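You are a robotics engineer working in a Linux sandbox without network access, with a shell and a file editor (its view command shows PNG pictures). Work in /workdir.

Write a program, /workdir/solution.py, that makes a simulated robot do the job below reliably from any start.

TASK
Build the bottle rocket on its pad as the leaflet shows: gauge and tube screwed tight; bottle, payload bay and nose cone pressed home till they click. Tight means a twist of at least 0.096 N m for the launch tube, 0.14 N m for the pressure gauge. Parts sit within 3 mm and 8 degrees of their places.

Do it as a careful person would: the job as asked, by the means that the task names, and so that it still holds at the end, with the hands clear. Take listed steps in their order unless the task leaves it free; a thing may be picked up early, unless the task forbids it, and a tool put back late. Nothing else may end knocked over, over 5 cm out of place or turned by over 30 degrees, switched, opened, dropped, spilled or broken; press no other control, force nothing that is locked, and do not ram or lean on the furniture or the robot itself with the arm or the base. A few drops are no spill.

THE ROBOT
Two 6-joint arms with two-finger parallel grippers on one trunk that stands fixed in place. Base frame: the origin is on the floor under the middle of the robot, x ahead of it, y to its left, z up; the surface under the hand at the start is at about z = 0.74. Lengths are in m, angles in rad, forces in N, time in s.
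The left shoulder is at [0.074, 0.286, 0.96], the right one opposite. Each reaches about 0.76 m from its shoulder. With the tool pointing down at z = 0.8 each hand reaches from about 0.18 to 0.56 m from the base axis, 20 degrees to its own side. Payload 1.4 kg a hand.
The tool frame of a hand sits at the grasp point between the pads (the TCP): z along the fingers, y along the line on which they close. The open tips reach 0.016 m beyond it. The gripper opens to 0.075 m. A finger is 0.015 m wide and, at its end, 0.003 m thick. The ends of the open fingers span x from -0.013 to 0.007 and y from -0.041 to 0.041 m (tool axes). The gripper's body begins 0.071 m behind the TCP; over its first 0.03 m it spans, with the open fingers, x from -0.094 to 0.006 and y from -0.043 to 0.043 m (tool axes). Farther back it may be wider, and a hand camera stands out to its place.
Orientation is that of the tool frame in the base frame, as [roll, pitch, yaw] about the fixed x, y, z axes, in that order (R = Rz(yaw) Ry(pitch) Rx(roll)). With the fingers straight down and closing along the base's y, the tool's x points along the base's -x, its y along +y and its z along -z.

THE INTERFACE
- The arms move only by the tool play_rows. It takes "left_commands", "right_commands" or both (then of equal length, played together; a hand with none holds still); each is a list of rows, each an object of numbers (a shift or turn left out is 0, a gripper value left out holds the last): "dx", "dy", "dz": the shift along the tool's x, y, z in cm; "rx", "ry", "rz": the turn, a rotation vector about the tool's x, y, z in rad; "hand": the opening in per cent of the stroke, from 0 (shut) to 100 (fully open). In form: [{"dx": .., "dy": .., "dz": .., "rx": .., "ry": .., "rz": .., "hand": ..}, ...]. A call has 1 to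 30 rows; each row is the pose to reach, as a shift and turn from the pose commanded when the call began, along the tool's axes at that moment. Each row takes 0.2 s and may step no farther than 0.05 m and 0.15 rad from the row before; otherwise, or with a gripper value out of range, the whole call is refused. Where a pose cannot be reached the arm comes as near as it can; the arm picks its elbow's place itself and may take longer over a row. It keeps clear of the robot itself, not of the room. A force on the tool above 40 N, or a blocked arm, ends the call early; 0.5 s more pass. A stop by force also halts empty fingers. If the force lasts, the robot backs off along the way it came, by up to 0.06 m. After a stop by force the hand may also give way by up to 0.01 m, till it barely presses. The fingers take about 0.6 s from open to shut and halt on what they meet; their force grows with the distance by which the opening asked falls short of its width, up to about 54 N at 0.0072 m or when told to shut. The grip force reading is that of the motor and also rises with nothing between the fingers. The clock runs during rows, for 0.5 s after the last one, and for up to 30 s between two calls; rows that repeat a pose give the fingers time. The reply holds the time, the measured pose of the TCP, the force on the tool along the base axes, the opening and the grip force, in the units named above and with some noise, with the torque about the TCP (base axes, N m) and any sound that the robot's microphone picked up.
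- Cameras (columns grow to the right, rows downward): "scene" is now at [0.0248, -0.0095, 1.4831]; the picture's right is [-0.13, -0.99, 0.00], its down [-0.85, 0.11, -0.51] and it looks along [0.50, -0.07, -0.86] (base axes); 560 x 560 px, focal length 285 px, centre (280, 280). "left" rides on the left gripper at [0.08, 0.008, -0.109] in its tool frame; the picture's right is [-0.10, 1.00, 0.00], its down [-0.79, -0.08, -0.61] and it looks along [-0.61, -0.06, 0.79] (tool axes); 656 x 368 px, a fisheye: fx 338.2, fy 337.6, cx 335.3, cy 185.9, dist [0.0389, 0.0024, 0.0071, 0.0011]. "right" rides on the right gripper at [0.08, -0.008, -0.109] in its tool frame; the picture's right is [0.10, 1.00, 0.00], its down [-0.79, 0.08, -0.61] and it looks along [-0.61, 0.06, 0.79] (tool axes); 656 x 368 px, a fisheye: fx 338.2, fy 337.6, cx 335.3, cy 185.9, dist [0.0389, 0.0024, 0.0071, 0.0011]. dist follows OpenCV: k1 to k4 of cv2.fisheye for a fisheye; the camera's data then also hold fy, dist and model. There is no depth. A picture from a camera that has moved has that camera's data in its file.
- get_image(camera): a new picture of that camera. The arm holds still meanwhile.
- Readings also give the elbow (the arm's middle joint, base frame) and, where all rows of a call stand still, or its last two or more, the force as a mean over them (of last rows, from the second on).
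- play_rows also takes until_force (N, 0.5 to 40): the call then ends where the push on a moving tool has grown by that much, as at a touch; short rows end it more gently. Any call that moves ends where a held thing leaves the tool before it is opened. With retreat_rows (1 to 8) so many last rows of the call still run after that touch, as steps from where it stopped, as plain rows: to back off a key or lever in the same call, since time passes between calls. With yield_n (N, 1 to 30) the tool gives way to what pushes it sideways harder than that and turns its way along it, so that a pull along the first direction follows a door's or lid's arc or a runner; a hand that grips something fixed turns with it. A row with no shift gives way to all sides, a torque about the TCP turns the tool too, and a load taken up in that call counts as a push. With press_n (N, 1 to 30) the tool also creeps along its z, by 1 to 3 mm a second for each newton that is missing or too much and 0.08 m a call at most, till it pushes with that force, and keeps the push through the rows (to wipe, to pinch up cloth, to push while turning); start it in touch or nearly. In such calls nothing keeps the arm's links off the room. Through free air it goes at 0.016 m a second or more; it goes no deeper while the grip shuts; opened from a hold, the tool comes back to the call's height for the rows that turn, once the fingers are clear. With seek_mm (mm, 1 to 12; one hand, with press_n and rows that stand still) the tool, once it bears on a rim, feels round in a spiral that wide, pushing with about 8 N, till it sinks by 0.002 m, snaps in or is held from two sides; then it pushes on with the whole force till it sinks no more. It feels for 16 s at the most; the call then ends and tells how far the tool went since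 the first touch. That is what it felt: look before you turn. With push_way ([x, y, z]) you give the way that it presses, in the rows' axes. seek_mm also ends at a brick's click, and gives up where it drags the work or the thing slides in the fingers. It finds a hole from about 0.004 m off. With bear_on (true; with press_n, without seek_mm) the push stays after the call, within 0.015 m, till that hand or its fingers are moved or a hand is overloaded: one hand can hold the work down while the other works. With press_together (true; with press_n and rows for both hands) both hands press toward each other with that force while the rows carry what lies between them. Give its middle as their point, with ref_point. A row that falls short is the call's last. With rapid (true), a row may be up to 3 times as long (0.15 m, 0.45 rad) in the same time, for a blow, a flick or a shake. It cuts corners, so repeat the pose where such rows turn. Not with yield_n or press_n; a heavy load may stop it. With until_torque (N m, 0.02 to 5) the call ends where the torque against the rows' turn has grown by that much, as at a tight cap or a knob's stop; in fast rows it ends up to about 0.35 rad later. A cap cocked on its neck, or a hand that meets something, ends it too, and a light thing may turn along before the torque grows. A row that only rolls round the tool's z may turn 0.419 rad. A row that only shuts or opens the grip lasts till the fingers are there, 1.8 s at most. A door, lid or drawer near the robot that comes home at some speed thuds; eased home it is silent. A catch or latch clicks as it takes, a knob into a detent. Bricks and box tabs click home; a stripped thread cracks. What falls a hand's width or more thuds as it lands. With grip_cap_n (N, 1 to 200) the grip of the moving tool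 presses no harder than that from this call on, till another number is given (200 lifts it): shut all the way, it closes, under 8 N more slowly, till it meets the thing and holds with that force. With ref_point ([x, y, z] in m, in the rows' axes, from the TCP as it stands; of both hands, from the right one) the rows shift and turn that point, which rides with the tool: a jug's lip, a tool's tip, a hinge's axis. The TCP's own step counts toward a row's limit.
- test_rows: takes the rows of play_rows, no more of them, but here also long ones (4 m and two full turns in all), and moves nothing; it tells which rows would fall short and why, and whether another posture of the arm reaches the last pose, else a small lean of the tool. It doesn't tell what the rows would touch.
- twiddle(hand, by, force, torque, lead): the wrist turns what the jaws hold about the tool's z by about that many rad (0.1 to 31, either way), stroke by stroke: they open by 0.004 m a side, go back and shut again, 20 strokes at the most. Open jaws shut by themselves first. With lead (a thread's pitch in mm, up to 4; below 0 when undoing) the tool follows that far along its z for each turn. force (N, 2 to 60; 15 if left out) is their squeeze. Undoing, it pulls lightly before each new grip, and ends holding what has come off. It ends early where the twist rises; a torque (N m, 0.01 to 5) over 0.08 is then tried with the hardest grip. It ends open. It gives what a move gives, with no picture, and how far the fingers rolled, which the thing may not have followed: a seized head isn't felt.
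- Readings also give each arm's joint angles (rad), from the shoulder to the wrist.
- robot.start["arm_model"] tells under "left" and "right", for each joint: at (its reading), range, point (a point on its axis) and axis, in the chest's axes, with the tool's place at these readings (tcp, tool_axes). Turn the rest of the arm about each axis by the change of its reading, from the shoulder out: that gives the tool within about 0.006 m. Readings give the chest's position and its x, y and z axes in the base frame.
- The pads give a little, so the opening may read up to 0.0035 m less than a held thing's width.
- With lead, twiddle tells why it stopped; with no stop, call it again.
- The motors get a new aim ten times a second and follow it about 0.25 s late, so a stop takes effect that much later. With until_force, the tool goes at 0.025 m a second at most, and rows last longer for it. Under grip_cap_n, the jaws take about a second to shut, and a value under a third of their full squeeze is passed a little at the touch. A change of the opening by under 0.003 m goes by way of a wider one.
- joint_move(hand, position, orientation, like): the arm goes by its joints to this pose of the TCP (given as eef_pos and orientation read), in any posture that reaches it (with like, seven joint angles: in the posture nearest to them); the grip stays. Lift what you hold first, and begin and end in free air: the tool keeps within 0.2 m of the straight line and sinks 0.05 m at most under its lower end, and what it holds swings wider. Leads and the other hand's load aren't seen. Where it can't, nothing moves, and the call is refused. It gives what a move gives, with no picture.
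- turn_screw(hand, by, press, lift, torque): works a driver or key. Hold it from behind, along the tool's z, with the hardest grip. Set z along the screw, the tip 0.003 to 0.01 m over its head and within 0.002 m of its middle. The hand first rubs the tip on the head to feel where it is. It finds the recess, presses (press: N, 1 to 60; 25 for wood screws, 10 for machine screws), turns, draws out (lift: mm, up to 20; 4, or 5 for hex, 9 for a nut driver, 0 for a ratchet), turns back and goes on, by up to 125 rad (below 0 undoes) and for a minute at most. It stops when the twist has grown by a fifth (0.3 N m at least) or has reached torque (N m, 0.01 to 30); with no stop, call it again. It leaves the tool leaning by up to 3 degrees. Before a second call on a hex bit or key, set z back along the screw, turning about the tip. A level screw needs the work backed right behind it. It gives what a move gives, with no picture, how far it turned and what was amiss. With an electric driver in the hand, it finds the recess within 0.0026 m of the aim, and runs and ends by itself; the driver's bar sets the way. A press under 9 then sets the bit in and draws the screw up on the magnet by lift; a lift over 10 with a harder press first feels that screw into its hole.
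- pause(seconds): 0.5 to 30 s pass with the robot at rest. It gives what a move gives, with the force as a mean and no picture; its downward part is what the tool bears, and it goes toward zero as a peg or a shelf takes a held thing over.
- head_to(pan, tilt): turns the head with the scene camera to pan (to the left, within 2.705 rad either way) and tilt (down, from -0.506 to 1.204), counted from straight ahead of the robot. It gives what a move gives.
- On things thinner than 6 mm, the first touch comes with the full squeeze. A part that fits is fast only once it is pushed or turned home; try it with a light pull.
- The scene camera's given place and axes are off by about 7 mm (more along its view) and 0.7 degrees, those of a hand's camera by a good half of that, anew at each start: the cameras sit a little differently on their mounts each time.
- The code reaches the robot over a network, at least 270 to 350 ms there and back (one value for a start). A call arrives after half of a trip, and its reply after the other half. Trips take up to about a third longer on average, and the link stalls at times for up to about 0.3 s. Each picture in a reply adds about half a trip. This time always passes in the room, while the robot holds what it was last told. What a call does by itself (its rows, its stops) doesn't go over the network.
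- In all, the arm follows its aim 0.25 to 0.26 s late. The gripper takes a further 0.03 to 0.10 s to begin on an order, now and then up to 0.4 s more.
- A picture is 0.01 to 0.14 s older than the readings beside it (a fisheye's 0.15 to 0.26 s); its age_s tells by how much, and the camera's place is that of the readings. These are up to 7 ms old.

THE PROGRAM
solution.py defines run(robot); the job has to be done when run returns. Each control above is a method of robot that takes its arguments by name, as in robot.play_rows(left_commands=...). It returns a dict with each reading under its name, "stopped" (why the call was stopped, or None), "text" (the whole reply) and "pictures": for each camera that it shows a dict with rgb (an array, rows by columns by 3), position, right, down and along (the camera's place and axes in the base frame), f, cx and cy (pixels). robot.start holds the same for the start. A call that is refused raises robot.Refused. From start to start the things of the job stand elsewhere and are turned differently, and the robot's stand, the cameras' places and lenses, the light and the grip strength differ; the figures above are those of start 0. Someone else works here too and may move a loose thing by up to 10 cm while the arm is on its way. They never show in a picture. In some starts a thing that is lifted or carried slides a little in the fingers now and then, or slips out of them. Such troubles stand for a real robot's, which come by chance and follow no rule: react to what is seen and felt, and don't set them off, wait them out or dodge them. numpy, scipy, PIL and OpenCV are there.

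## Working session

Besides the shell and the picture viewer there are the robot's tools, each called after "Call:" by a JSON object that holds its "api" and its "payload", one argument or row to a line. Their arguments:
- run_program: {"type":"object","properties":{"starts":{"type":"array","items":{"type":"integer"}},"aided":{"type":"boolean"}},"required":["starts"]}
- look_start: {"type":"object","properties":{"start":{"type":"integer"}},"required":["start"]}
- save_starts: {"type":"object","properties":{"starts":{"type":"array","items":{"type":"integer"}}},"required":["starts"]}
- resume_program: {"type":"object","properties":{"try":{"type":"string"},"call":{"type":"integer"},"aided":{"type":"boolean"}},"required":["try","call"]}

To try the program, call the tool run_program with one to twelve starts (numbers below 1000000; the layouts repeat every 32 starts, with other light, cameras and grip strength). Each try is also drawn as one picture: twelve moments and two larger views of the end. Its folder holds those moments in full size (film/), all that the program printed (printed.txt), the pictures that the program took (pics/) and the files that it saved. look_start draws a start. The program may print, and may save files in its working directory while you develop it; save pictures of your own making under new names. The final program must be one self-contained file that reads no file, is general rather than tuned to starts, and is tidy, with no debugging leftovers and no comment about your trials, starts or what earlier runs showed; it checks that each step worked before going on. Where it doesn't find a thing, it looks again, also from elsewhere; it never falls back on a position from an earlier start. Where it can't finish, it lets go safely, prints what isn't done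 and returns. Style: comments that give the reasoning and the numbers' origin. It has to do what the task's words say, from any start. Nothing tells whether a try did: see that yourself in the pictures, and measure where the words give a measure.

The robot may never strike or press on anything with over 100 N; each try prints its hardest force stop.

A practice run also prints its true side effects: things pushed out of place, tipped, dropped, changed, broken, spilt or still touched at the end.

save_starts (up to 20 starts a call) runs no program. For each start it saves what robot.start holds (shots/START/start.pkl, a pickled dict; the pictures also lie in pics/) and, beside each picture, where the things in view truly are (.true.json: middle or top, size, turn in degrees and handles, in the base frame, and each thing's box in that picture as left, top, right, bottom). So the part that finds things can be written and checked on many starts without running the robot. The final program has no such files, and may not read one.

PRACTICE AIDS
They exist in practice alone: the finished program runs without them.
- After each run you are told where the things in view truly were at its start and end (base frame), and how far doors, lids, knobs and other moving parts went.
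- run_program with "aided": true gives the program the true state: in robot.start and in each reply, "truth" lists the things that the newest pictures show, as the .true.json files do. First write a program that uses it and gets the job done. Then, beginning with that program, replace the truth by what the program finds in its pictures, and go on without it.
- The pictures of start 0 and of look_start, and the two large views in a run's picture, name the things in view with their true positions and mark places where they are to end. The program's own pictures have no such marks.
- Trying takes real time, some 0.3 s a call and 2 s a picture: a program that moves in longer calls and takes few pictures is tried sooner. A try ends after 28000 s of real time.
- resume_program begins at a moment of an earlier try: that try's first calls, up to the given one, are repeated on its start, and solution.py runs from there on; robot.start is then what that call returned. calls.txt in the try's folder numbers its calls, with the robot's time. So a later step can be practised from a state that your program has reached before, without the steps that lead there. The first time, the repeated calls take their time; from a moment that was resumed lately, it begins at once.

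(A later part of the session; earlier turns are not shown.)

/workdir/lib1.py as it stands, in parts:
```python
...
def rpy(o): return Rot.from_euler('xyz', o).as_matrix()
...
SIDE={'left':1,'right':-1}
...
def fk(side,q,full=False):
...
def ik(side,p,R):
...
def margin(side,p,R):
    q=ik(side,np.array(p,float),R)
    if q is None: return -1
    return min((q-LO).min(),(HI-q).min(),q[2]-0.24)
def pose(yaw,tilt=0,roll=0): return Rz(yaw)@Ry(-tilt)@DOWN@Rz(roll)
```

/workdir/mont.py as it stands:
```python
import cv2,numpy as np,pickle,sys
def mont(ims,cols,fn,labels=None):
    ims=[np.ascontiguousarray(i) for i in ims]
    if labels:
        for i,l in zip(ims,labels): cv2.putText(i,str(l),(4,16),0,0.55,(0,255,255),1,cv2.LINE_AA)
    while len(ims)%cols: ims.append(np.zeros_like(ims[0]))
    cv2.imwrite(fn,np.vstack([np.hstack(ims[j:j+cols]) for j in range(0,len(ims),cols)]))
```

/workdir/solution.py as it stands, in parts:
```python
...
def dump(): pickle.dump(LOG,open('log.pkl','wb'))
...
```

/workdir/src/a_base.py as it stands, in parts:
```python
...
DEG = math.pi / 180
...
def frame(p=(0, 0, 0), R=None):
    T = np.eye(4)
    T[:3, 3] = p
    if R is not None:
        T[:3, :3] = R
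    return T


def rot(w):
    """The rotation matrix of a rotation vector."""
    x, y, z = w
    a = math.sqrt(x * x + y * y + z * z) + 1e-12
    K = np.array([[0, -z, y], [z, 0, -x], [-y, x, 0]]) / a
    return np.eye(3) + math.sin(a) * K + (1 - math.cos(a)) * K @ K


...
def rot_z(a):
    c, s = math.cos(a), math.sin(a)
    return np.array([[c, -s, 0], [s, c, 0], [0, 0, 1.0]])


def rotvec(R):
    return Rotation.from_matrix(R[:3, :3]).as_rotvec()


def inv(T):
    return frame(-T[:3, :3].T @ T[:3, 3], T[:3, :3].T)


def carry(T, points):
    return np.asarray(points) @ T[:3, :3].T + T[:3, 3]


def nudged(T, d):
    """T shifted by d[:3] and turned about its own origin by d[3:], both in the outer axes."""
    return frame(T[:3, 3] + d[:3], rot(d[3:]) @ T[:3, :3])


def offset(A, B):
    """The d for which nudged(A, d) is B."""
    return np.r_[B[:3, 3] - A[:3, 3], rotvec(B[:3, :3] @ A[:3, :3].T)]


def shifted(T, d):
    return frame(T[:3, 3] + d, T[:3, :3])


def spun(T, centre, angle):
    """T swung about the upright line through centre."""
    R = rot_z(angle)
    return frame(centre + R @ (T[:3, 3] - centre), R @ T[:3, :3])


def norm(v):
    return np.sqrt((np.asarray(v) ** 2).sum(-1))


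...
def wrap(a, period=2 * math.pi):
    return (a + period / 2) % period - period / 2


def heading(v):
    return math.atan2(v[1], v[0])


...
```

View /workdir/v/a.png

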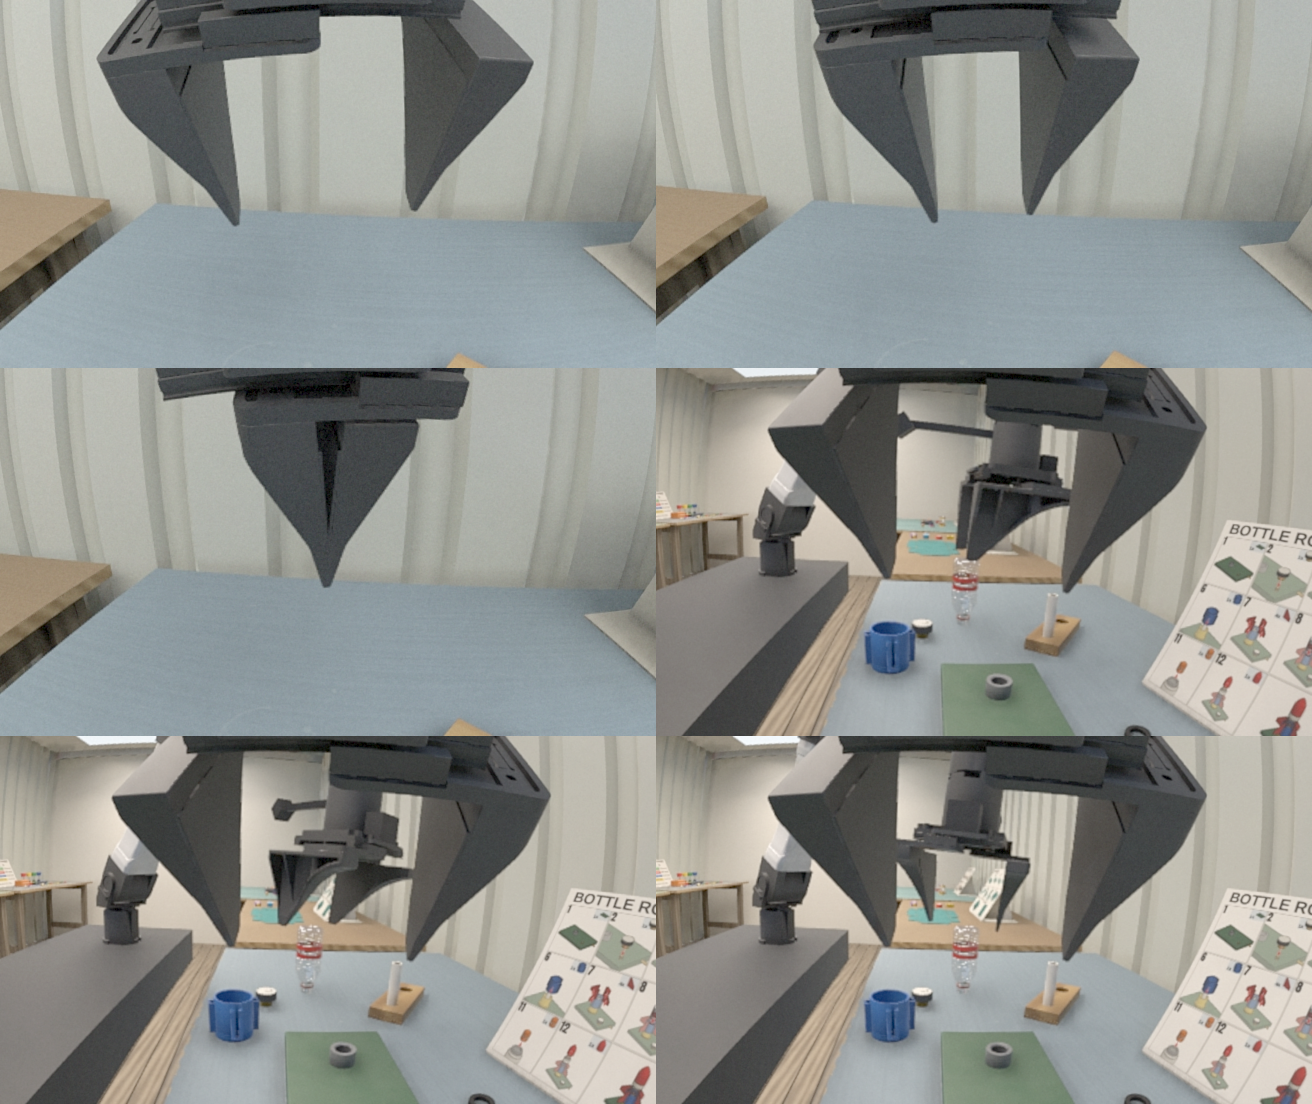

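```bash
cd /workdir && cat > h2.py <<'E'
X4={'left':np.array([14.2,14.4,-12.,57.9,40.9,6.9,4.7,-2.9,-4.4,-22.7,0.5,-0.4,11.7,8.7])*1e-3,'right':np.array([3.6,11.8,2.1,9.9,14.6,0.,-1.1,-3.4,-1.5,-18.9,0.3,-1.4,9.8,13.])*1e-3}
def grav(side,q):
    p,R,P,A=fk(side,q,True)
    cm=[(P[1]+P[2])/2,(P[2]+P[3])/2,(P[3]+P[4])/2,P[4]+R[:,2]*0.06]; m=[1.2,1.0,0.4,0.9]; first=[1,2,3,5]
    return np.array([sum(A[j]@np.cross(c-P[j],[0,0,-9.8*mm]) for c,mm,f in zip(cm,m,first) if f>=j) for j in range(6)])
LOG=[]
class Hand:
    def __init__(s,robot,name):
        s.robot=robot; s.name=name; s.side=SIDE[name]; s.r=robot.start; s.off=np.zeros(6); s.cmd=s.read()
    def read(s): return frame(s.r[s.name+'_eef_pos'],rpy(s.r[s.name+'_orientation']))
    def err(s,T):
        q=ik(s.side,T[:3,3],T[:3,:3]); p,R,P,A=fk(s.side,q,True); g=grav(s.side,q)
        B=np.array([np.r_[np.cross(A[j],p-P[j]),A[j]] for j in range(5)]+[np.r_[e,0,0,0] for e in np.eye(3)]+[np.r_[np.cross(e,p-P[0]),e] for e in np.eye(3)[:2]]+[np.r_[np.cross(A[j],p-P[j]),A[j]]*g[j] for j in range(1,5)]).T
        return B@X4[s.name]
    def true(s): T=s.read(); return nudged(T,s.err(T))
    def want(s,T):
        W=T
        for i in range(3): W=nudged(T,-s.err(W))
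        return W
    def say(s,tag):
        T=s.true(); r=s.r; n=s.name
        extra=[l for l in r['text'].split('\n') if not l.startswith(('clock','left_','right_','chest','head','truth'))]
        print(tag,'p',(T[:3,3]*1e3).round(1),'z',np.degrees(T[:2,2]).round(1),'F',r[n+'_wrist_force'],'M',r[n+'_moment'],'gap',r[n+'_finger_gap'],r[n+'_gripper_force'],r['stopped'] or '','|',' '.join(extra)[:400],flush=True)
    def play(s,W,hand=None,step=0.04,turn=0.14,hold=0,**kw):
        while True:
            D=inv(s.cmd)@W; d=D[:3,3]; w=rotvec(D)
            n=max(1,int(np.ceil(max(norm(d)/step,norm(w)/turn)))); m=min(n,30-hold); rows=[]
            for i in list(range(1,m+1))+[m]*hold:
                row=dict(zip(['dx','dy','dz','rx','ry','rz'],map(float,np.r_[d*100,w]*i/n)))
                if hand is not None: row['hand']=float(hand)
                rows.append(row)
            s.r=s.robot.play_rows(**{s.name+'_commands':rows},**kw)
            s.cmd=s.cmd@frame(d*m/n,rot(w*m/n))
            if s.r['stopped'] or 'out of reach' in s.r['text'] or 'press_n' in kw or 'yield_n' in kw:
                if 'out of reach' in s.r['text']: s.say('SHORT')
                s.sync(); return
            if m==n: return
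    def sync(s): s.cmd=nudged(s.read(),s.off)
    def go(s,T,**kw):
        assert margin(s.side,T[:3,3],T[:3,:3])>0.0,T
        s.play(nudged(s.want(T),s.off),**kw)
    def settle(s,T,n=4,tol=0.0006):
        s.go(T,hold=1)
        for i in range(n):
            e=offset(s.true(),T)
            if norm(e[:3])<tol and norm(e[3:])<0.006: break
            s.off=s.off+e*0.9; s.go(T,hold=1)
    def by(s,d,**kw): s.play(shifted(s.cmd,d),**kw)
    def grip(s,h,**kw): s.play(s.cmd,hand=h,hold=2,**kw)
    def up(s,z=0.93): T=s.true(); T[2,3]=max(z,T[2,3]); s.go(T)
    def call(s,what,**kw): s.r=getattr(s.robot,what)(**kw); s.sync(); s.say(what)
    def shot(s,tag='',cam=None):
        r=s.robot.get_image(camera=cam or s.name)
        LOG.append(dict(tag=tag,cam=cam or s.name,arm=s.name,pic=r['pictures'][cam or s.name],read={k:v for k,v in s.r.items() if k not in('pictures','truth')},truth=r.get('truth'))); s.r['truth']=r['truth']
        pickle.dump(LOG,open('log.pkl','wb'))
    def th(s,name,show=True):
        t=[t for t in s.r['truth'] if name in t['name']]
        if show: print('   ',[(a['name'],a['centre'],a['yaw'],a['tilt'],a['foot_top_z']) for a in t],flush=True)
        return t
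    def bear(s,p): return math.atan2(p[1]-0.3*s.side,p[0]-0.06)
def top(p,yaw,tilt=0,roll=0): return frame(p,pose(yaw,tilt,roll))
PAD=frame([0.4095,0.0635,0.74],rot_z(-93*DEG))
def pick(H,p,yaw,tilt=0,roll=0,hand=100,lift=0.93,**kw):
    T=top(p,yaw,tilt,roll); H.up(lift); H.go(shifted(T,[0,0,lift-p[2]]),hand=hand); H.settle(shifted(T,[0,0,0.04])); H.settle(T); H.say('at'); H.grip(0,**kw); H.say('shut'); H.by([0,0,0.02],step=0.01); H.up(lift); H.say('lifted')
E
export OMP_NUM_THREADS=1; python3 - <<'E'
from gfit import *
s=pickle.load(open('sets.pkl','rb'))[0]
for n in s.names: print(n,(s.B[n][:3,3]*1000).round(1),round(heading(s.B[n][:,0])/DEG,1))
B=s.B['pad']; print(carry(B,[.0846,-.0375,0])*1000,carry(B,[-.0278,-.001,0])*1000)
E
cat > e2.py <<'E'
def run(robot):
    R=Hand(robot,'right'); L=Hand(robot,'left')
    for A in (L,R): A.go(top([0.25,0.5*A.side,0.98],A.side*0.6))
    L.shot('all','scene')
    P=np.array(L.th('launch pad')[0]['centre']); PAD=frame([P[0],P[1],0.74],rot_z(-93*DEG))@frame([-0.010,0,0])
    stud=carry(PAD,[.0846,-.0375,0]); sock=carry(PAD,[-.0278,-.001,0]); print(stud,sock)
    g=np.array(L.th('gauge')[0]['centre'])
    pick(L,[g[0],g[1],0.765],L.bear(g),lift=0.87); L.shot('gauge held'); L.th('gauge')
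    yaw=L.bear(stud); T=top([stud[0],stud[1],0.81],yaw); L.go(shifted(T,[0,0,0.06])); L.settle(T); L.shot('over'); L.say('over')
    c=np.array(L.th('gauge')[0]['centre']); T[:2,3]+=stud[:2]-c[:2]; L.settle(T); L.shot('over'); L.say('over'); L.th('gauge')
    for i in range(8):
        L.by([0,0,-0.003],hold=2); L.say('down'); L.th('gauge')
        if L.r['left_wrist_force'][2]>9: break
    L.shot('on'); L.th('gauge')
    L.call('twiddle',hand='left',by=12,force=15,torque=0.2,lead=2); L.shot('tw'); L.th('gauge'); print(L.r['text'])
E
cat lib1.py src/a_base.py h2.py e2.py > solution.py
```

```text
pad [407.5  64.7 740. ] -93.4
seal [560.2  -5.2 740. ] 157.0
collar [ 279.5 -130.3  740. ] 116.0
can [265.6 213.3 740. ] -78.3
ballast [ 245.9 -226.2  740. ] -4.0
chute [ 365.7 -312.   740. ] -109.0
tube [546.7 275.1 746. ] -130.0
bottle [406.8 401.8 740. ] 91.0
bay [ 579.8 -202.7  740. ] -76.0
nose [ 354.5 -404.5  740. ] 166.0
gauge [317.4 329.5 740. ] 107.0
rack [ 433.5 -195.   740. ] -58.2
fin0 [ 366.4 -207.2  746. ] -58.2
fin1 [ 402.4 -184.8  746. ] -57.9
fin2 [ 438.2 -162.4  746. ] -58.4
fin3 [ 474.7 -140.1  746. ] -58.3
stand [578.5 314.2 740. ] -129.5
[365.   -17.55 740.  ] [408.15  92.47 740.  ]
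```

Call:
{"api": "run_program", "payload": {
  "starts": [4],
  "aided": true
}}

```text
start 4: the program ran to its end; ended at 128 s after 41 calls; force stops 0; side effects: br gauge is still touched; picture: runs/009_start4/film.png
truly, at the start (base frame, m): launch pad middle [0.406, 0.054, 0.761], turned -93.0 degrees; neck seal middle [0.559, -0.006, 0.744], turned 157.0 degrees; release collar middle [0.281, -0.129, 0.763], turned 116.0 degrees; fin can middle [0.268, 0.211, 0.771], turned -78.0 degrees; rocket fin middle [0.381, -0.229, 0.778], turned -58.0 degrees; rocket fin middle [0.417, -0.207, 0.778], turned -58.0 degrees; rocket fin middle [0.453, -0.185, 0.778], turned -58.0 degrees; rocket fin middle [0.488, -0.163, 0.778], turned -58.0 degrees; ballast weight middle [0.247, -0.224, 0.749], turned -4.0 degrees; rolled parachute middle [0.366, -0.31, 0.757], turned -109.0 degrees; launch tube middle [0.546, 0.273, 0.793], turned -130.0 degrees; rocket bottle middle [0.406, 0.398, 0.809], turned 91.0 degrees; payload bay middle [0.578, -0.201, 0.756], turned -76.0 degrees; nose cone middle [0.355, -0.403, 0.786], turned 166.0 degrees; pressure gauge middle [0.319, 0.326, 0.754], turned 107.0 degrees; fin holder middle [0.433, -0.194, 0.747], turned -58.0 degrees
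truly, at the end (base frame, m): launch pad middle [0.402, 0.05, 0.761], turned -90.0 degrees; neck seal middle [0.559, -0.006, 0.744], turned 157.0 degrees; release collar middle [0.281, -0.129, 0.763], turned 116.0 degrees; fin can middle [0.268, 0.211, 0.771], turned -78.0 degrees; rocket fin middle [0.381, -0.229, 0.778], turned -58.0 degrees; rocket fin middle [0.417, -0.207, 0.778], turned -58.0 degrees; rocket fin middle [0.453, -0.185, 0.778], turned -58.0 degrees; rocket fin middle [0.488, -0.163, 0.778], turned -58.0 degrees; ballast weight middle [0.247, -0.224, 0.749], turned -4.0 degrees; rolled parachute middle [0.366, -0.31, 0.757], turned -109.0 degrees; rocket bottle middle [0.471, 0.447, 0.766], turned 122.0 degrees; payload bay middle [0.578, -0.201, 0.756], turned -76.0 degrees; nose cone middle [0.355, -0.403, 0.786], turned 166.0 degrees; pressure gauge middle [0.368, -0.023, 0.782], turned -34.0 degrees; fin holder middle [0.433, -0.194, 0.747], turned -58.0 degrees; bottle holder middle [0.578, 0.311, 0.751], turned -130.0 degrees
2.094]
    [('pressure gauge', [0.366, -0.019, 0.788], 56.0, 0, [0.774, 0.802])]
down p [367.4 -19.8 805.2] z [-0.  -0.1] F [2.7, -3.4, 3.4] M [0.06, 0.05, 0.04] gap 0.0379 55.9  | left joints allow a turn about the tool's z of: [2.094, -2.094]
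    [('pressure gauge', [0.366, -0.019, 0.788], 56.0, 0, [0.774, 0.802])]
down p [367.4 -19.7 805. ] z [-0.  -0.1] F [2.1, -2.8, 4.1] M [0.08, 0.05, 0.02] gap 0.0379 56.3  | left joints allow a turn about the tool's z of: [2.094, -2.094]
    [('pressure gauge', [0.366, -0.019, 0.788], 56.0, 0, [0.774, 0.802])]
down p [367.2 -19.5 805. ] z [-0.  -0.1] F [3.0, -3.7, 6.5] M [0.14, 0.05, 0.0] gap 0.0379 56.2  | left joints allow a turn about the tool's z of: [2.094, -2.094]
    [('pressure gauge', [0.366, -0.019, 0.788], 56.0, 0, [0.774, 0.802])]
down p [367.3 -19.4 804.8] z [-0.  -0.1] F [3.0, -3.7, 6.0] M [0.14, 0.05, 0.01] gap 0.0379 55.8  | left joints allow a turn about the tool's z of: [2.094, -2.094]
    [('pressure gauge', [0.366, -0.019, 0.788], 56.0, 0, [0.774, 0.802])]
down p [367.1 -19.5 804.7] z [ 0.  -0.2] F [2.8, -3.9, 8.3] M [0.12, 0.08, 0.02] gap 0.0379 56.0  | left joints allow a turn about the tool's z of: [2.094, -2.094]
    [('pressure gauge', [0.366, -0.019, 0.788], 56.0, 0, [0.774, 0.802])]
    [('pressure gauge', [0.366, -0.019, 0.788], 56.0, 0, [0.774, 0.802])]
twiddle p [368.3 -23.6 781.3] z [0.2 0.3] F [0.4, -0.9, 0.4] M [-0.22, 0.0, -0.2] gap 0.0512 13.6 the grip shut on nothing | fingers rolled: 1.78 strokes: 4 stopped: the grip shut on nothing
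    [('pressure gauge', [0.368, -0.019, 0.782], -36.0, 0, [0.768, 0.796])]
clock: 127.0
left_eef_pos: [0.3653, -0.0376, 0.7843]
left_orientation: [3.117, -0.049, 0.141]
left_wrist_force: [0.4, -0.9, 0.4]
left_mean force: [0.4, -0.29, 0.48]
left_moment: [-0.22, 0.0, -0.2]
left_finger_gap: 0.0512
left_gripper_force: 13.6
left_joint angles: [0.932, 0.77, 0.0, 1.571, 0.756, 1.602, -2.07]
left_elbow: [0.181, 0.136, 1.1501]
right_eef_pos: [0.2525, -0.4983, 0.9834]
right_orientation: [-3.138, 0.012, 2.538]
right_wrist_force: [0.5, 0.2, 0.4]
right_mean force: [-0.03, 0.32, -0.16]
right_moment: [0.0, 0.01, -0.01]
right_finger_gap: 0.075
right_gripper_force: 0.1
right_joint angles: [-0.773, 0.169, 0.0, 1.627, 1.333, 1.573, -0.168]
right_elbow: [0.106, -0.345, 1.22]
chest position: [-0.0, 0.0001, 0.96]
chest axes: [[1.0, 0.0, 0.0], [0.0, 1.0, 0.0], [0.0, 0.0, 1.0]]
head pan, tilt: [-0.024, 1.087]
fingers rolled: 1.78
strokes: 4
stopped: the grip shut on nothing
```

```bash
cd /workdir && cut -c1-200 runs/009_start4/printed.txt | head -30; cat runs/009_start4/calls.txt | cut -c1-150 | tail -16; ls runs/009_start4/pics; cat > lg.py <<'E'
import pickle,sys,numpy as np,cv2
from mont import mont
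L=pickle.load(open(f'runs/{sys.argv[1]}/log.pkl','rb')); idx=[int(a) for a in sys.argv[2:]] or range(len(L))
ims=[]
for i in idx:
    l=L[i]; im=l['pic']['rgb'][:,:,::-1]
    im=cv2.resize(im[130:445],(656,368)) if l['cam']=='scene' else im[::-1,::-1]
    ims.append((255*(im/255.)**0.8).astype(np.uint8))
mont(ims,2,'v/a.png',[f"{i} {L[i]['tag']}" for i in idx])
E
python3 lg.py 009_start4 1 3 4 5
```

```text
    [('launch pad', [0.406, 0.054, 0.761], -93.0, 0, [0.74, 0.782])]
[ 0.3646 -0.0185  0.74  ] [0.407  0.0918 0.74  ]
    [('pressure gauge', [0.319, 0.326, 0.754], 107.0, 0, [0.74, 0.768])]
at p [319.6 326.1 764.9] z [ 0.1 -0. ] F [-1.7, 0.6, 0.8] M [-0.01, -0.01, 0.02] gap 0.075 0.1  | left joints allow a turn about the tool's z of: [2.094, -2.094]
shut p [320.7 326.4 765.4] z [-0.1 -0.1] F [2.0, 0.4, 0.7] M [-0.03, 0.03, 0.03] gap 0.0381 56.9  | left joints allow a turn about the tool's z of: [2.094, -2.094]
lifted p [316.8 326.9 866.5] z [-1.1 -0.2] F [3.5, -0.6, -1.9] M [-0.01, 0.0, 0.04] gap 0.0379 55.7  | left joints allow a turn about the tool's z of: [2.094, -2.094]
    [('pressure gauge', [0.317, 0.323, 0.848], 108.0, 1, [0.834, 0.862])]
over p [363.9 -19.  808.9] z [ 0.  -0.1] F [1.4, -1.4, -0.6] M [0.02, 0.01, 0.0] gap 0.0379 56.4  | left joints allow a turn about the tool's z of: [2.094, -2.094]
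    [('pressure gauge', [0.363, -0.018, 0.791], 56.0, 1, [0.777, 0.805])]
over p [366.5 -18.6 809.7] z [-0.2  0.1] F [-1.0, 1.8, -0.6] M [-0.01, -0.01, -0.01] gap 0.0379 56.4  | left joints allow a turn about the tool's z of: [2.094, -2.094]
    [('pressure gauge', [0.365, -0.019, 0.792], 56.0, 0, [0.778, 0.806])]
down p [367.4 -19.3 808.7] z [-0.1  0. ] F [0.0, 0.6, -0.3] M [-0.02, 0.0, 0.01] gap 0.0379 55.9  | left joints allow a turn about the tool's z of: [2.094, -2.094]
    [('pressure gauge', [0.366, -0.02, 0.791], 56.0, 0, [0.777, 0.805])]
down p [367.4 -19.6 805.4] z [-0.  -0.1] F [1.1, -1.4, 1.0] M [0.04, -0.02, 0.02] gap 0.0379 55.8  | left joints allow a turn about the tool's z of: [2.094, -2.094]
    [('pressure gauge', [0.366, -0.019, 0.788], 56.0, 0, [0.774, 0.802])]
down p [367.4 -19.7 805.3] z [-0.  -0.1] F [0.6, -2.5, 2.9] M [0.02, 0.04, -0.02] gap 0.0379 56.3  | left joints allow a turn about the tool's z of: [2.094, -2.094]
    [('pressure gauge', [0.366, -0.019, 0.788], 56.0, 0, [0.774, 0.802])]
down p [367.4 -19.8 805.2] z [-0.  -0.1] F [2.7, -3.4, 3.4] M [0.06, 0.05, 0.04] gap 0.0379 55.9  | left joints allow a turn about the tool's z of: [2.094, -2.094]
    [('pressure gauge', [0.366, -0.019, 0.788], 56.0, 0, [0.774, 0.802])]
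down p [367.4 -19.7 805. ] z [-0.  -0.1] F [2.1, -2.8, 4.1] M [0.08, 0.05, 0.02] gap 0.0379 56.3  | left joints allow a turn about the tool's z of: [2.094, -2.094]
    [('pressure gauge', [0.366, -0.019, 0.788], 56.0, 0, [0.774, 0.802])]
down p [367.2 -19.5 805. ] z [-0.  -0.1] F [3.0, -3.7, 6.5] M [0.14, 0.05, 0.0] gap 0.0379 56.2  | left joints allow a turn about the tool's z of: [2.094, -2.094]
    [('pressure gauge', [0.366, -0.019, 0.788], 56.0, 0, [0.774, 0.802])]
down p [367.3 -19.4 804.8] z [-0.  -0.1] F [3.0, -3.7, 6.0] M [0.14, 0.05, 0.01] gap 0.0379 55.8  | left joints allow a turn about the tool's z of: [2.094, -2.094]
    [('pressure gauge', [0.366, -0.019, 0.788], 56.0, 0, [0.774, 0.802])]
down p [367.1 -19.5 804.7] z [ 0.  -0.2] F [2.8, -3.9, 8.3] M [0.12, 0.08, 0.02] gap 0.0379 56.0  | left joints allow a turn about the tool's z of: [2.094, -2.094]
    [('pressure gauge', [0.366, -0.019, 0.788], 56.0, 0, [0.774, 0.802])]
    [('pressure gauge', [0.366, -0.019, 0.788], 56.0, 0, [0.774, 0.802])]
twiddle p [368.3 -23.6 781.3] z [0.2 0.3] F [0.4, -0.9, 0.4] M [-0.22, 0.0, -0.2] gap 0.0512 13.6 the grip shut on nothing | fingers rolled: 1.78 strokes: 4 stopped: the grip shut on nothing
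    [('pressure gauge', [0.368, -0.019, 0.782], -36.0, 0, [0.768, 0.796])]
26 37.1 s play_rows
27 38.5 s play_rows
28 39.8 s play_rows
29 41.0 s play_rows
30 41.4 s get_image
31 43.0 s play_rows
32 44.5 s play_rows
33 45.9 s play_rows
34 47.4 s play_rows
35 48.9 s play_rows
36 50.4 s play_rows
37 51.9 s play_rows
38 53.4 s play_rows
39 53.7 s get_image
40 127.0 s twiddle
41 127.4 s get_image
000_left.json
000_left.png
000_right.json
000_right.png
000_scene.json
000_scene.png
004_scene.json
004_scene.png
021_left.json
021_left.png
030_left.json
030_left.png
037_left.json
037_left.png
048_left.json
048_left.png
051_left.json
051_left.png
```

View /workdir/v/a.png

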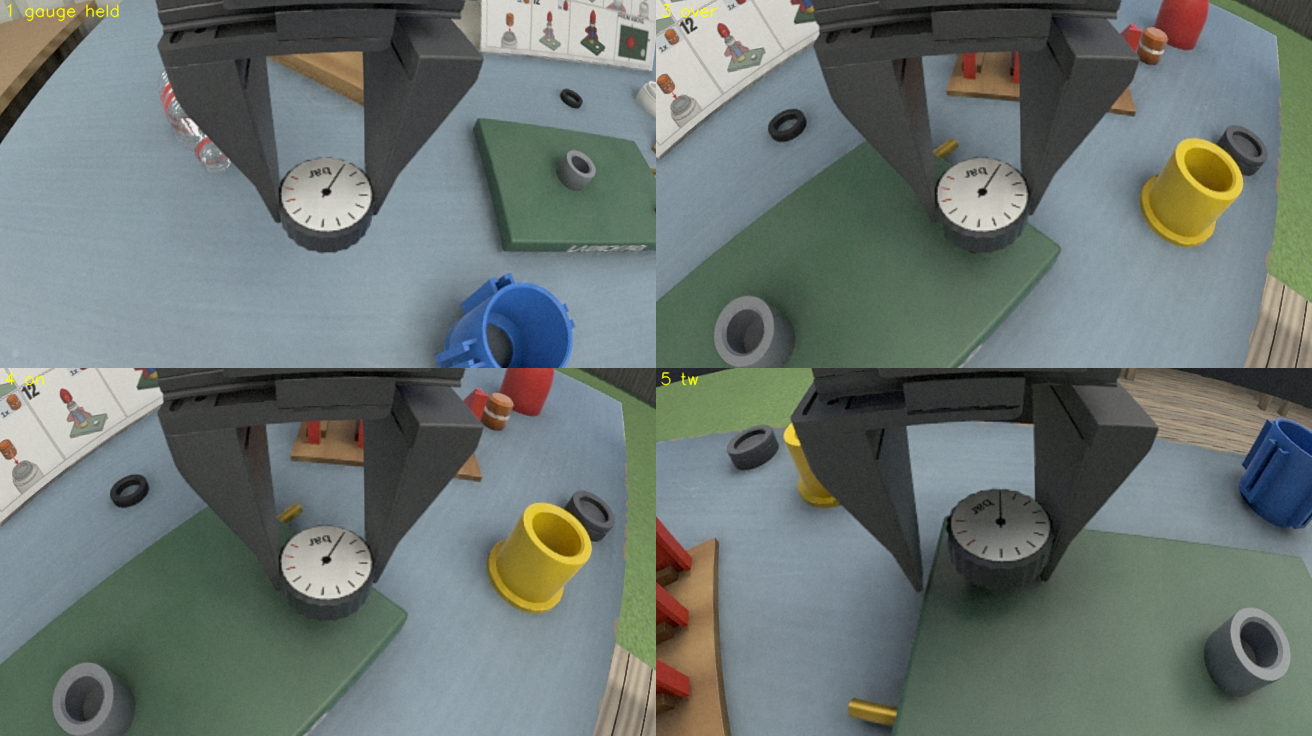

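```bash
cd /workdir && python3 - <<'E'
s=open('h2.py').read()
s=s.replace("    def sync(s)","""    def path(s,Ts,hand=None,**kw):
        for k in range(0,len(Ts),30):
            rows=[]
            for T in Ts[k:k+30]:
                W=nudged(s.want(T),s.off); D=inv(s.cmd)@W
                row=dict(zip(['dx','dy','dz','rx','ry','rz'],map(float,np.r_[D[:3,3]*100,rotvec(D)])))
                if hand is not None: row['hand']=float(hand)
                rows.append(row)
            s.r=s.robot.play_rows(**{s.name+'_commands':rows},**kw); s.cmd=W
            if s.r['stopped'] or 'out of reach' in s.r['text'] or 'press_n' in kw: s.sync(); return
    def spin(s,T,c,a0,a1,step=0.13,dz=0,**kw):
        n=int(abs(a1-a0)/step)+1
        for k in range(0,n,20):
            s.path([shifted(spun(T,c,a0+(a1-a0)*i/n),[0,0,dz*i/n]) for i in range(k+1,min(k+20,n)+1)],**kw)
            if s.r['stopped']: return
    def sync(s)""")
s=s.replace("('clock','left_','right_','chest','head','truth')","('clock','left_','right_','chest','head','truth','left joints','right joints')")
s=s.replace("'p',(T[:3,3]*1e3).round(1),","'p',(T[:3,3]*1e3).round(1),'yaw',round(heading(-T[:,0])/DEG,1),")
open('h2.py','w').write(s)
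E
cat > e2.py <<'E'
def run(robot):
    R=Hand(robot,'right'); L=Hand(robot,'left')
    L.say('start'); L.shot(); c=np.array(L.th('gauge')[0]['centre']); T=L.true(); T=top(T[:3,3],L.bear(c)); T[2,3]-=0.003
    a=0
    for k in range(4):
        for j in range(3 if k==0 else 6):
            L.spin(T,c,a,a-0.5,until_torque=0.2); a-=0.5; L.say(f'a={a}')
            if L.r['stopped']: break
        st=L.r['stopped']
        L.shot(); c=np.array(L.th('gauge')[0]['centre']); L.th('pad')
        if st: break
        L.grip(75); T=top([c[0],c[1],c[2]+0.014],L.bear(c)); L.spin(T,c,a,1.5); a=1.5; L.settle(spun(T,c,a)); L.say('back'); L.grip(0); L.say('shut'); T[2,3]-=0.003
E
cat lib1.py src/a_base.py h2.py e2.py > solution.py
```

```text
(no output)
```

Call:
{"api": "resume_program", "payload": {
  "try": "009_start4",
  "call": 33,
  "aided": true
}}

```text
start 4: the program ran to its end; ended at 148 s after 60 calls; force stops 0; side effects: br gauge is still touched; picture: runs/010_start4/film.png
truly, at the start (base frame, m): launch pad middle [0.406, 0.054, 0.761], turned -93.0 degrees; neck seal middle [0.559, -0.006, 0.744], turned 157.0 degrees; release collar middle [0.281, -0.129, 0.763], turned 116.0 degrees; fin can middle [0.268, 0.211, 0.771], turned -78.0 degrees; rocket fin middle [0.381, -0.229, 0.778], turned -58.0 degrees; rocket fin middle [0.417, -0.207, 0.778], turned -58.0 degrees; rocket fin middle [0.453, -0.185, 0.778], turned -58.0 degrees; rocket fin middle [0.488, -0.163, 0.778], turned -58.0 degrees; ballast weight middle [0.247, -0.224, 0.749], turned -4.0 degrees; rolled parachute middle [0.366, -0.31, 0.757], turned -109.0 degrees; launch tube middle [0.546, 0.273, 0.793], turned -130.0 degrees; rocket bottle middle [0.406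, 0.398, 0.809], turned 91.0 degrees; payload bay middle [0.578, -0.201, 0.756], turned -76.0 degrees; nose cone middle [0.355, -0.403, 0.786], turned 166.0 degrees; pressure gauge middle [0.319, 0.326, 0.754], turned 107.0 degrees; fin holder middle [0.433, -0.194, 0.747], turned -58.0 degrees
truly, at the end (base frame, m): launch pad middle [0.406, 0.053, 0.761], turned -93.0 degrees; neck seal middle [0.559, -0.006, 0.744], turned 157.0 degrees; release collar middle [0.281, -0.129, 0.763], turned 116.0 degrees; fin can middle [0.268, 0.211, 0.771], turned -78.0 degrees; rocket fin middle [0.381, -0.229, 0.778], turned -58.0 degrees; rocket fin middle [0.417, -0.207, 0.778], turned -58.0 degrees; rocket fin middle [0.453, -0.185, 0.778], turned -58.0 degrees; rocket fin middle [0.488, -0.163, 0.778], turned -58.0 degrees; ballast weight middle [0.247, -0.224, 0.749], turned -4.0 degrees; rolled parachute middle [0.366, -0.31, 0.757], turned -109.0 degrees; rocket bottle middle [0.471, 0.447, 0.766], turned 122.0 degrees; payload bay middle [0.578, -0.201, 0.756], turned -76.0 degrees; nose cone middle [0.355, -0.403, 0.786], turned 166.0 degrees; pressure gauge middle [0.367, -0.017, 0.779], turned 179.0 degrees; fin holder middle [0.433, -0.194, 0.747], turned -58.0 degrees; leaflet middle [0.766, -0.09, 0.873], turned -83.0 degrees
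 -0.4, 1.4] M [-0.63, -0.76, 0.05] gap 0.0385 57.1  | 
    [('pressure gauge', [0.367, -0.017, 0.782], 160.0, 1, [0.767, 0.796])]
    [('launch pad', [0.406, 0.053, 0.762], -93.0, 0, [0.74, 0.783])]
back p [367.6 -17.3 796.3] yaw 40.2 z [ 0.1 -0.2] F [-0.1, -0.9, 0.1] M [0.04, 0.03, 0.0] gap 0.0566 0.1  | 
shut p [366.1 -15.9 795.5] yaw 39.9 z [-0.  0.] F [-0.7, 0.1, 0.3] M [-0.1, -0.06, -0.02] gap 0.0384 57.3  | 
a=1.0 p [366.3 -15.1 795. ] yaw 12.3 z [-0.1  0. ] F [-8.0, 4.2, 0.6] M [0.43, -0.09, 0.08] gap 0.0384 56.9  | 
a=0.5 p [366.3 -15.8 795.2] yaw -16.4 z [-0.   0.2] F [0.9, -1.8, -0.4] M [0.35, -0.17, 0.08] gap 0.0384 57.2  | 
a=0.0 p [365.9 -16.6 794.8] yaw -45.5 z [0.2 0.3] F [-5.0, 2.4, 0.7] M [0.11, -0.07, 0.1] gap 0.0384 57.2  | 
a=-0.5 p [367.2 -16.3 795. ] yaw -73.8 z [0.5 0.4] F [0.1, -2.6, 2.1] M [0.17, -0.06, 0.05] gap 0.0384 57.0  | 
a=-1.0 p [367.  -16.9 794.8] yaw -102.5 z [0.5 0.3] F [-1.8, -1.1, 1.2] M [0.08, -0.68, 0.08] gap 0.0384 56.9  | 
a=-1.5 p [367.5 -17.2 795.7] yaw -130.6 z [0.5 0.2] F [1.1, -6.0, 0.5] M [0.02, -0.62, 0.07] gap 0.0384 56.9  | 
    [('pressure gauge', [0.367, -0.017, 0.78], -10.0, 0, [0.766, 0.794])]
    [('launch pad', [0.406, 0.053, 0.761], -93.0, 0, [0.74, 0.782])]
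back p [366.9 -17.4 795.9] yaw 40.2 z [-0.   0.1] F [-0.9, -0.2, -0.2] M [0.01, 0.01, -0.03] gap 0.0563 0.1  | 
shut p [365.8 -16.2 796.3] yaw 40.0 z [-0.4  0.1] F [-0.1, 0.2, 0.0] M [0.0, -0.01, 0.02] gap 0.0384 56.8  | 
a=1.0 p [366.5 -15.6 795.6] yaw 12.4 z [-0.4  0.3] F [-2.4, -1.5, 1.1] M [0.98, 0.22, 0.14] gap 0.0384 56.4  | 
a=0.5 p [366.5 -15.9 795.6] yaw -16.9 z [-0.1  0.6] F [-0.5, -0.8, 0.8] M [0.16, -0.3, 0.09] gap 0.0384 57.1  | 
a=0.0 p [366.8 -16.1 795.5] yaw -45.2 z [0.2 0.4] F [-3.3, 1.0, 0.8] M [0.41, -0.44, 0.09] gap 0.0384 56.6  | 
a=-0.5 p [366.7 -16.2 795.6] yaw -73.7 z [0.2 0.7] F [-6.0, 4.0, -0.9] M [0.23, -0.55, 0.09] gap 0.0384 57.2  | 
a=-1.0 p [367.  -17.4 795.5] yaw -102.2 z [0.8 0.6] F [-1.8, -2.2, 1.1] M [-0.24, -0.75, 0.06] gap 0.0384 57.7  | 
a=-1.5 p [367.2 -17.6 796.1] yaw -130.6 z [0.5 0.2] F [-3.0, -0.5, 2.0] M [-0.66, -0.88, 0.08] gap 0.0384 56.6  | 
    [('pressure gauge', [0.367, -0.017, 0.78], 179.0, 1, [0.766, 0.794])]
    [('launch pad', [0.406, 0.053, 0.762], -93.0, 1, [0.74, 0.783])]
back p [366.8 -17.  794.5] yaw 40.1 z [-0.   0.1] F [-0.1, -1.3, -0.4] M [-0.01, 0.0, 0.02] gap 0.0564 0.1  | 
shut p [366.1 -16.  794. ] yaw 40.0 z [-0.  0.] F [-0.9, -0.1, 0.5] M [0.07, 0.1, -0.04] gap 0.0385 56.8  |
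```

```bash
cd /workdir && cut -c1-150 runs/010_start4/printed.txt | head -19; cat runs/010_start4/calls.txt | cut -c1-150 | tail -12
```

```text
start p [367.3 -19.8 805.4] yaw -46.2 z [-0.  -0.1] F [1.3, -1.4, 1.5] M [0.04, -0.02, 0.01] gap 0.0379 55.6  | 
    [('pressure gauge', [0.366, -0.019, 0.788], 56.0, 0, [0.774, 0.802])]
a=-0.5 p [366.3 -18.9 799.6] yaw -74.4 z [0.1 0.5] F [-2.2, 3.1, 0.6] M [-0.01, -0.11, 0.06] gap 0.0379 56.9  | 
a=-1.0 p [365.1 -19.4 799.5] yaw -103.4 z [0.2 0.5] F [-3.6, 3.6, 0.8] M [0.12, -0.25, 0.08] gap 0.0379 56.2  | 
a=-1.5 p [365.7 -19.3 799.9] yaw -131.2 z [0.4 0.4] F [0.9, -3.5, 2.9] M [0.07, -0.41, 0.09] gap 0.0379 56.4  | 
    [('pressure gauge', [0.367, -0.017, 0.782], -29.0, 0, [0.768, 0.796])]
    [('launch pad', [0.406, 0.054, 0.761], -93.0, 0, [0.74, 0.782])]
back p [367.1 -16.7 797.2] yaw 40.1 z [-0.1 -0. ] F [0.2, 0.6, -0.5] M [0.0, 0.01, 0.01] gap 0.056 0.1  | 
shut p [366.4 -15.5 796.8] yaw 40.0 z [-0.3  0.3] F [-1.2, -0.3, 0.2] M [-0.03, -0.03, -0.04] gap 0.0385 57.0  | 
a=1.0 p [366.  -15.8 796.5] yaw 12.1 z [-0.2  0.3] F [-7.4, 3.2, 0.4] M [0.19, -0.18, 0.06] gap 0.0385 57.2  | 
a=0.5 p [366.3 -15.7 796.2] yaw -16.6 z [-0.1  0.6] F [-8.4, 6.2, 0.1] M [-0.02, -0.47, 0.07] gap 0.0385 56.9  | 
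a=0.0 p [366.9 -16.3 796.5] yaw -45.4 z [0.2 0.6] F [2.2, -6.8, -0.3] M [0.2, -0.53, 0.09] gap 0.0385 57.4  | 
a=-0.5 p [366.7 -16.5 796.1] yaw -74.0 z [0.6 0.8] F [-3.7, 2.6, 0.0] M [0.11, -0.28, 0.05] gap 0.0385 56.9  | 
a=-1.0 p [367.2 -17.1 796.8] yaw -102.3 z [0.6 0.5] F [-0.3, -3.3, -0.5] M [0.05, -0.65, 0.06] gap 0.0385 57.1  | 
a=-1.5 p [367.4 -17.4 796.8] yaw -130.4 z [0.5 0.3] F [-2.2, -0.4, 1.4] M [-0.63, -0.76, 0.05] gap 0.0385 57.1  | 
    [('pressure gauge', [0.367, -0.017, 0.782], 160.0, 1, [0.767, 0.796])]
    [('launch pad', [0.406, 0.053, 0.762], -93.0, 0, [0.74, 0.783])]
back p [367.6 -17.3 796.3] yaw 40.2 z [ 0.1 -0.2] F [-0.1, -0.9, 0.1] M [0.04, 0.03, 0.0] gap 0.0566 0.1  | 
shut p [366.1 -15.9 795.5] yaw 39.9 z [-0.  0.] F [-0.7, 0.1, 0.3] M [-0.1, -0.06, -0.02] gap 0.0384 57.3  | 
82 128.1 s play_rows
83 129.8 s play_rows
84 131.4 s play_rows
85 133.2 s play_rows
86 133.5 s get_image
87 135.4 s play_rows
88 140.4 s play_rows
89 142.1 s play_rows
90 143.4 s play_rows
91 144.7 s play_rows
92 145.9 s play_rows
93 147.5 s play_rows
```

```bash
cd /workdir && cat > e2.py <<'E'
def run(robot):
    R=Hand(robot,'right'); L=Hand(robot,'left')
    L.say('start'); L.shot(); c=np.array(L.th('gauge')[0]['centre'])
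    L.grip(75); a=1.5
    for k in range(12):
        T=top([c[0],c[1],c[2]+0.014],L.bear(c)); L.spin(T,c,a,1.8); a=1.8; L.settle(spun(T,c,a),n=1); L.grip(0,grip_cap_n=20); T[2,3]-=0.004
        L.spin(T,c,a,-1.8,until_torque=0.15); a=wrap(heading(-L.true()[:,0])-L.bear(c)); L.say(f'a={a:.2f}')
        st=L.r['stopped']
        L.shot(); c=np.array(L.th('gauge')[0]['centre'])
        if st: break
        L.grip(75)
    L.th('pad'); L.grip(75); T=top([c[0],c[1],c[2]+0.014],L.bear(c)); L.spin(T,c,a,1.); a=1.; L.settle(spun(T,c,a),n=1); L.grip(0,grip_cap_n=200); T[2,3]-=0.004
    for j in range(14):
        L.path([spun(T,c,a-0.03)]*3); a-=0.03; L.say(f'a={a:.2f}')
        if j%4==3: L.shot(); L.th('gauge'); L.th('pad')
E
cat lib1.py src/a_base.py h2.py e2.py > solution.py
```

```text
(no output)
```

Call:
{"api": "resume_program", "payload": {
  "try": "010_start4",
  "call": 92,
  "aided": true
}}

```text
start 4: the program ran to its end; ended at 237 s after 48 calls; force stops 0; side effects: br gauge is still touched; picture: runs/011_start4/film.png
truly, at the start (base frame, m): launch pad middle [0.406, 0.054, 0.761], turned -93.0 degrees; neck seal middle [0.559, -0.006, 0.744], turned 157.0 degrees; release collar middle [0.281, -0.129, 0.763], turned 116.0 degrees; fin can middle [0.268, 0.211, 0.771], turned -78.0 degrees; rocket fin middle [0.381, -0.229, 0.778], turned -58.0 degrees; rocket fin middle [0.417, -0.207, 0.778], turned -58.0 degrees; rocket fin middle [0.453, -0.185, 0.778], turned -58.0 degrees; rocket fin middle [0.488, -0.163, 0.778], turned -58.0 degrees; ballast weight middle [0.247, -0.224, 0.749], turned -4.0 degrees; rolled parachute middle [0.366, -0.31, 0.757], turned -109.0 degrees; launch tube middle [0.546, 0.273, 0.793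], turned -130.0 degrees; rocket bottle middle [0.406, 0.398, 0.809], turned 91.0 degrees; payload bay middle [0.578, -0.201, 0.756], turned -76.0 degrees; nose cone middle [0.355, -0.403, 0.786], turned 166.0 degrees; pressure gauge middle [0.319, 0.326, 0.754], turned 107.0 degrees; fin holder middle [0.433, -0.194, 0.747], turned -58.0 degrees
truly, at the end (base frame, m): launch pad middle [0.417, 0.054, 0.761], turned -102.0 degrees; neck seal middle [0.559, -0.006, 0.744], turned 157.0 degrees; release collar middle [0.281, -0.129, 0.763], turned 116.0 degrees; fin can middle [0.268, 0.211, 0.771], turned -78.0 degrees; rocket fin middle [0.381, -0.229, 0.778], turned -58.0 degrees; rocket fin middle [0.417, -0.207, 0.778], turned -58.0 degrees; rocket fin middle [0.453, -0.185, 0.778], turned -58.0 degrees; rocket fin middle [0.488, -0.163, 0.778], turned -58.0 degrees; ballast weight middle [0.247, -0.224, 0.749], turned -4.0 degrees; rolled parachute middle [0.366, -0.31, 0.757], turned -109.0 degrees; launch tube middle [0.546, 0.273, 0.793], turned -130.0 degrees; rocket bottle middle [0.471, 0.447, 0.766], turned 122.0 degrees; payload bay middle [0.578, -0.201, 0.756], turned -76.0 degrees; nose cone middle [0.355, -0.403, 0.786], turned 166.0 degrees; pressure gauge middle [0.367, -0.01, 0.776], turned 30.0 degrees; fin holder middle [0.433, -0.194, 0.747], turned -58.0 degrees
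, [0.763, 0.791])]
a=0.35 p [365.9 -17.2 793.2] yaw -26.2 z [-0.3  0.3] F [2.5, -1.0, 0.4] M [-0.23, 0.1, -0.19] gap 0.0388 17.5 stopped in row 12 (left hand): the torque grew by the amount asked; the commanded pose is now the measured one | stopped in row 12 (left hand): the torque grew by the amount asked; the commanded pose is now the measured one
    [('pressure gauge', [0.367, -0.018, 0.776], 47.0, 0, [0.762, 0.79])]
    [('launch pad', [0.406, 0.053, 0.761], -93.0, 0, [0.74, 0.782])]
a=0.97 p [365.1 -17.5 789.1] yaw 11.1 z [-0.2  0.5] F [-1.4, 1.2, 0.5] M [0.03, -0.08, 0.22] gap 0.0382 57.0  | 
a=0.94 p [365.2 -17.4 789.1] yaw 10.2 z [-0.2  0.4] F [-2.1, 0.9, -0.7] M [0.3, -0.03, 0.24] gap 0.0382 56.6  | 
a=0.91 p [365.3 -17.2 789.2] yaw 8.6 z [-0.3  0.5] F [-2.3, 1.1, 0.3] M [0.22, -0.01, 0.23] gap 0.0382 56.7  | 
a=0.88 p [365.2 -17.3 789.2] yaw 7.2 z [-0.3  0.4] F [-1.7, -0.3, -0.2] M [0.29, 0.03, 0.23] gap 0.0382 57.0  | 
    [('pressure gauge', [0.368, -0.018, 0.776], 42.0, 0, [0.762, 0.79])]
    [('launch pad', [0.406, 0.053, 0.761], -93.0, 0, [0.74, 0.782])]
a=0.85 p [365.4 -17.2 789.2] yaw 5.3 z [-0.3  0.5] F [-2.1, 0.9, 0.8] M [0.21, 0.03, 0.23] gap 0.0382 56.4  | 
a=0.82 p [365.3 -17.1 789.2] yaw 3.9 z [-0.3  0.4] F [-2.3, 1.7, -0.4] M [0.32, -0.07, 0.42] gap 0.0382 57.1  | 
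a=0.79 p [365.1 -17.2 789.1] yaw 3.3 z [-0.5  0.6] F [-2.6, 2.4, 1.1] M [-0.17, -0.21, 0.61] gap 0.0382 57.3  | 
a=0.76 p [364.9 -17.2 789.1] yaw 2.7 z [-0.9  0.6] F [-4.0, 2.2, 0.3] M [-0.15, -0.18, 0.7] gap 0.0382 56.6  | 
    [('pressure gauge', [0.367, -0.017, 0.776], 38.0, 0, [0.762, 0.79])]
    [('launch pad', [0.407, 0.053, 0.761], -94.0, 0, [0.74, 0.782])]
a=0.73 p [364.9 -16.5 789. ] yaw 1.5 z [-1.   0.7] F [-4.1, 1.6, 0.9] M [-0.03, -0.18, 0.8] gap 0.0382 57.2  | 
a=0.70 p [364.7 -15.3 789.1] yaw -0.1 z [-1.1  0.8] F [-1.5, 0.8, 1.0] M [0.07, -0.15, 0.79] gap 0.0382 56.6  | 
a=0.67 p [364.4 -13.9 789.2] yaw -2.0 z [-1.1  1. ] F [-2.5, 1.7, 0.7] M [-0.01, -0.17, 0.8] gap 0.0384 57.4  | 
a=0.64 p [364.4 -11.8 789.3] yaw -4.4 z [-1.2  0.9] F [-3.4, 3.6, 0.2] M [-0.24, -0.21, 0.77] gap 0.0384 56.9  | 
    [('pressure gauge', [0.367, -0.011, 0.776], 32.0, 0, [0.762, 0.79])]
    [('launch pad', [0.414, 0.054, 0.761], -100.0, 0, [0.74, 0.782])]
a=0.61 p [364.3 -11.4 789.3] yaw -5.3 z [-1.1  1. ] F [-1.8, 2.7, 2.0] M [-0.05, -0.1, 0.79] gap 0.0384 57.0  | 
a=0.58 p [364.3 -10.  789.3] yaw -7.0 z [-1.2  1.2] F [-2.6, 4.1, 0.7] M [-0.11, -0.1, 0.75] gap 0.0384 57.1  |
```

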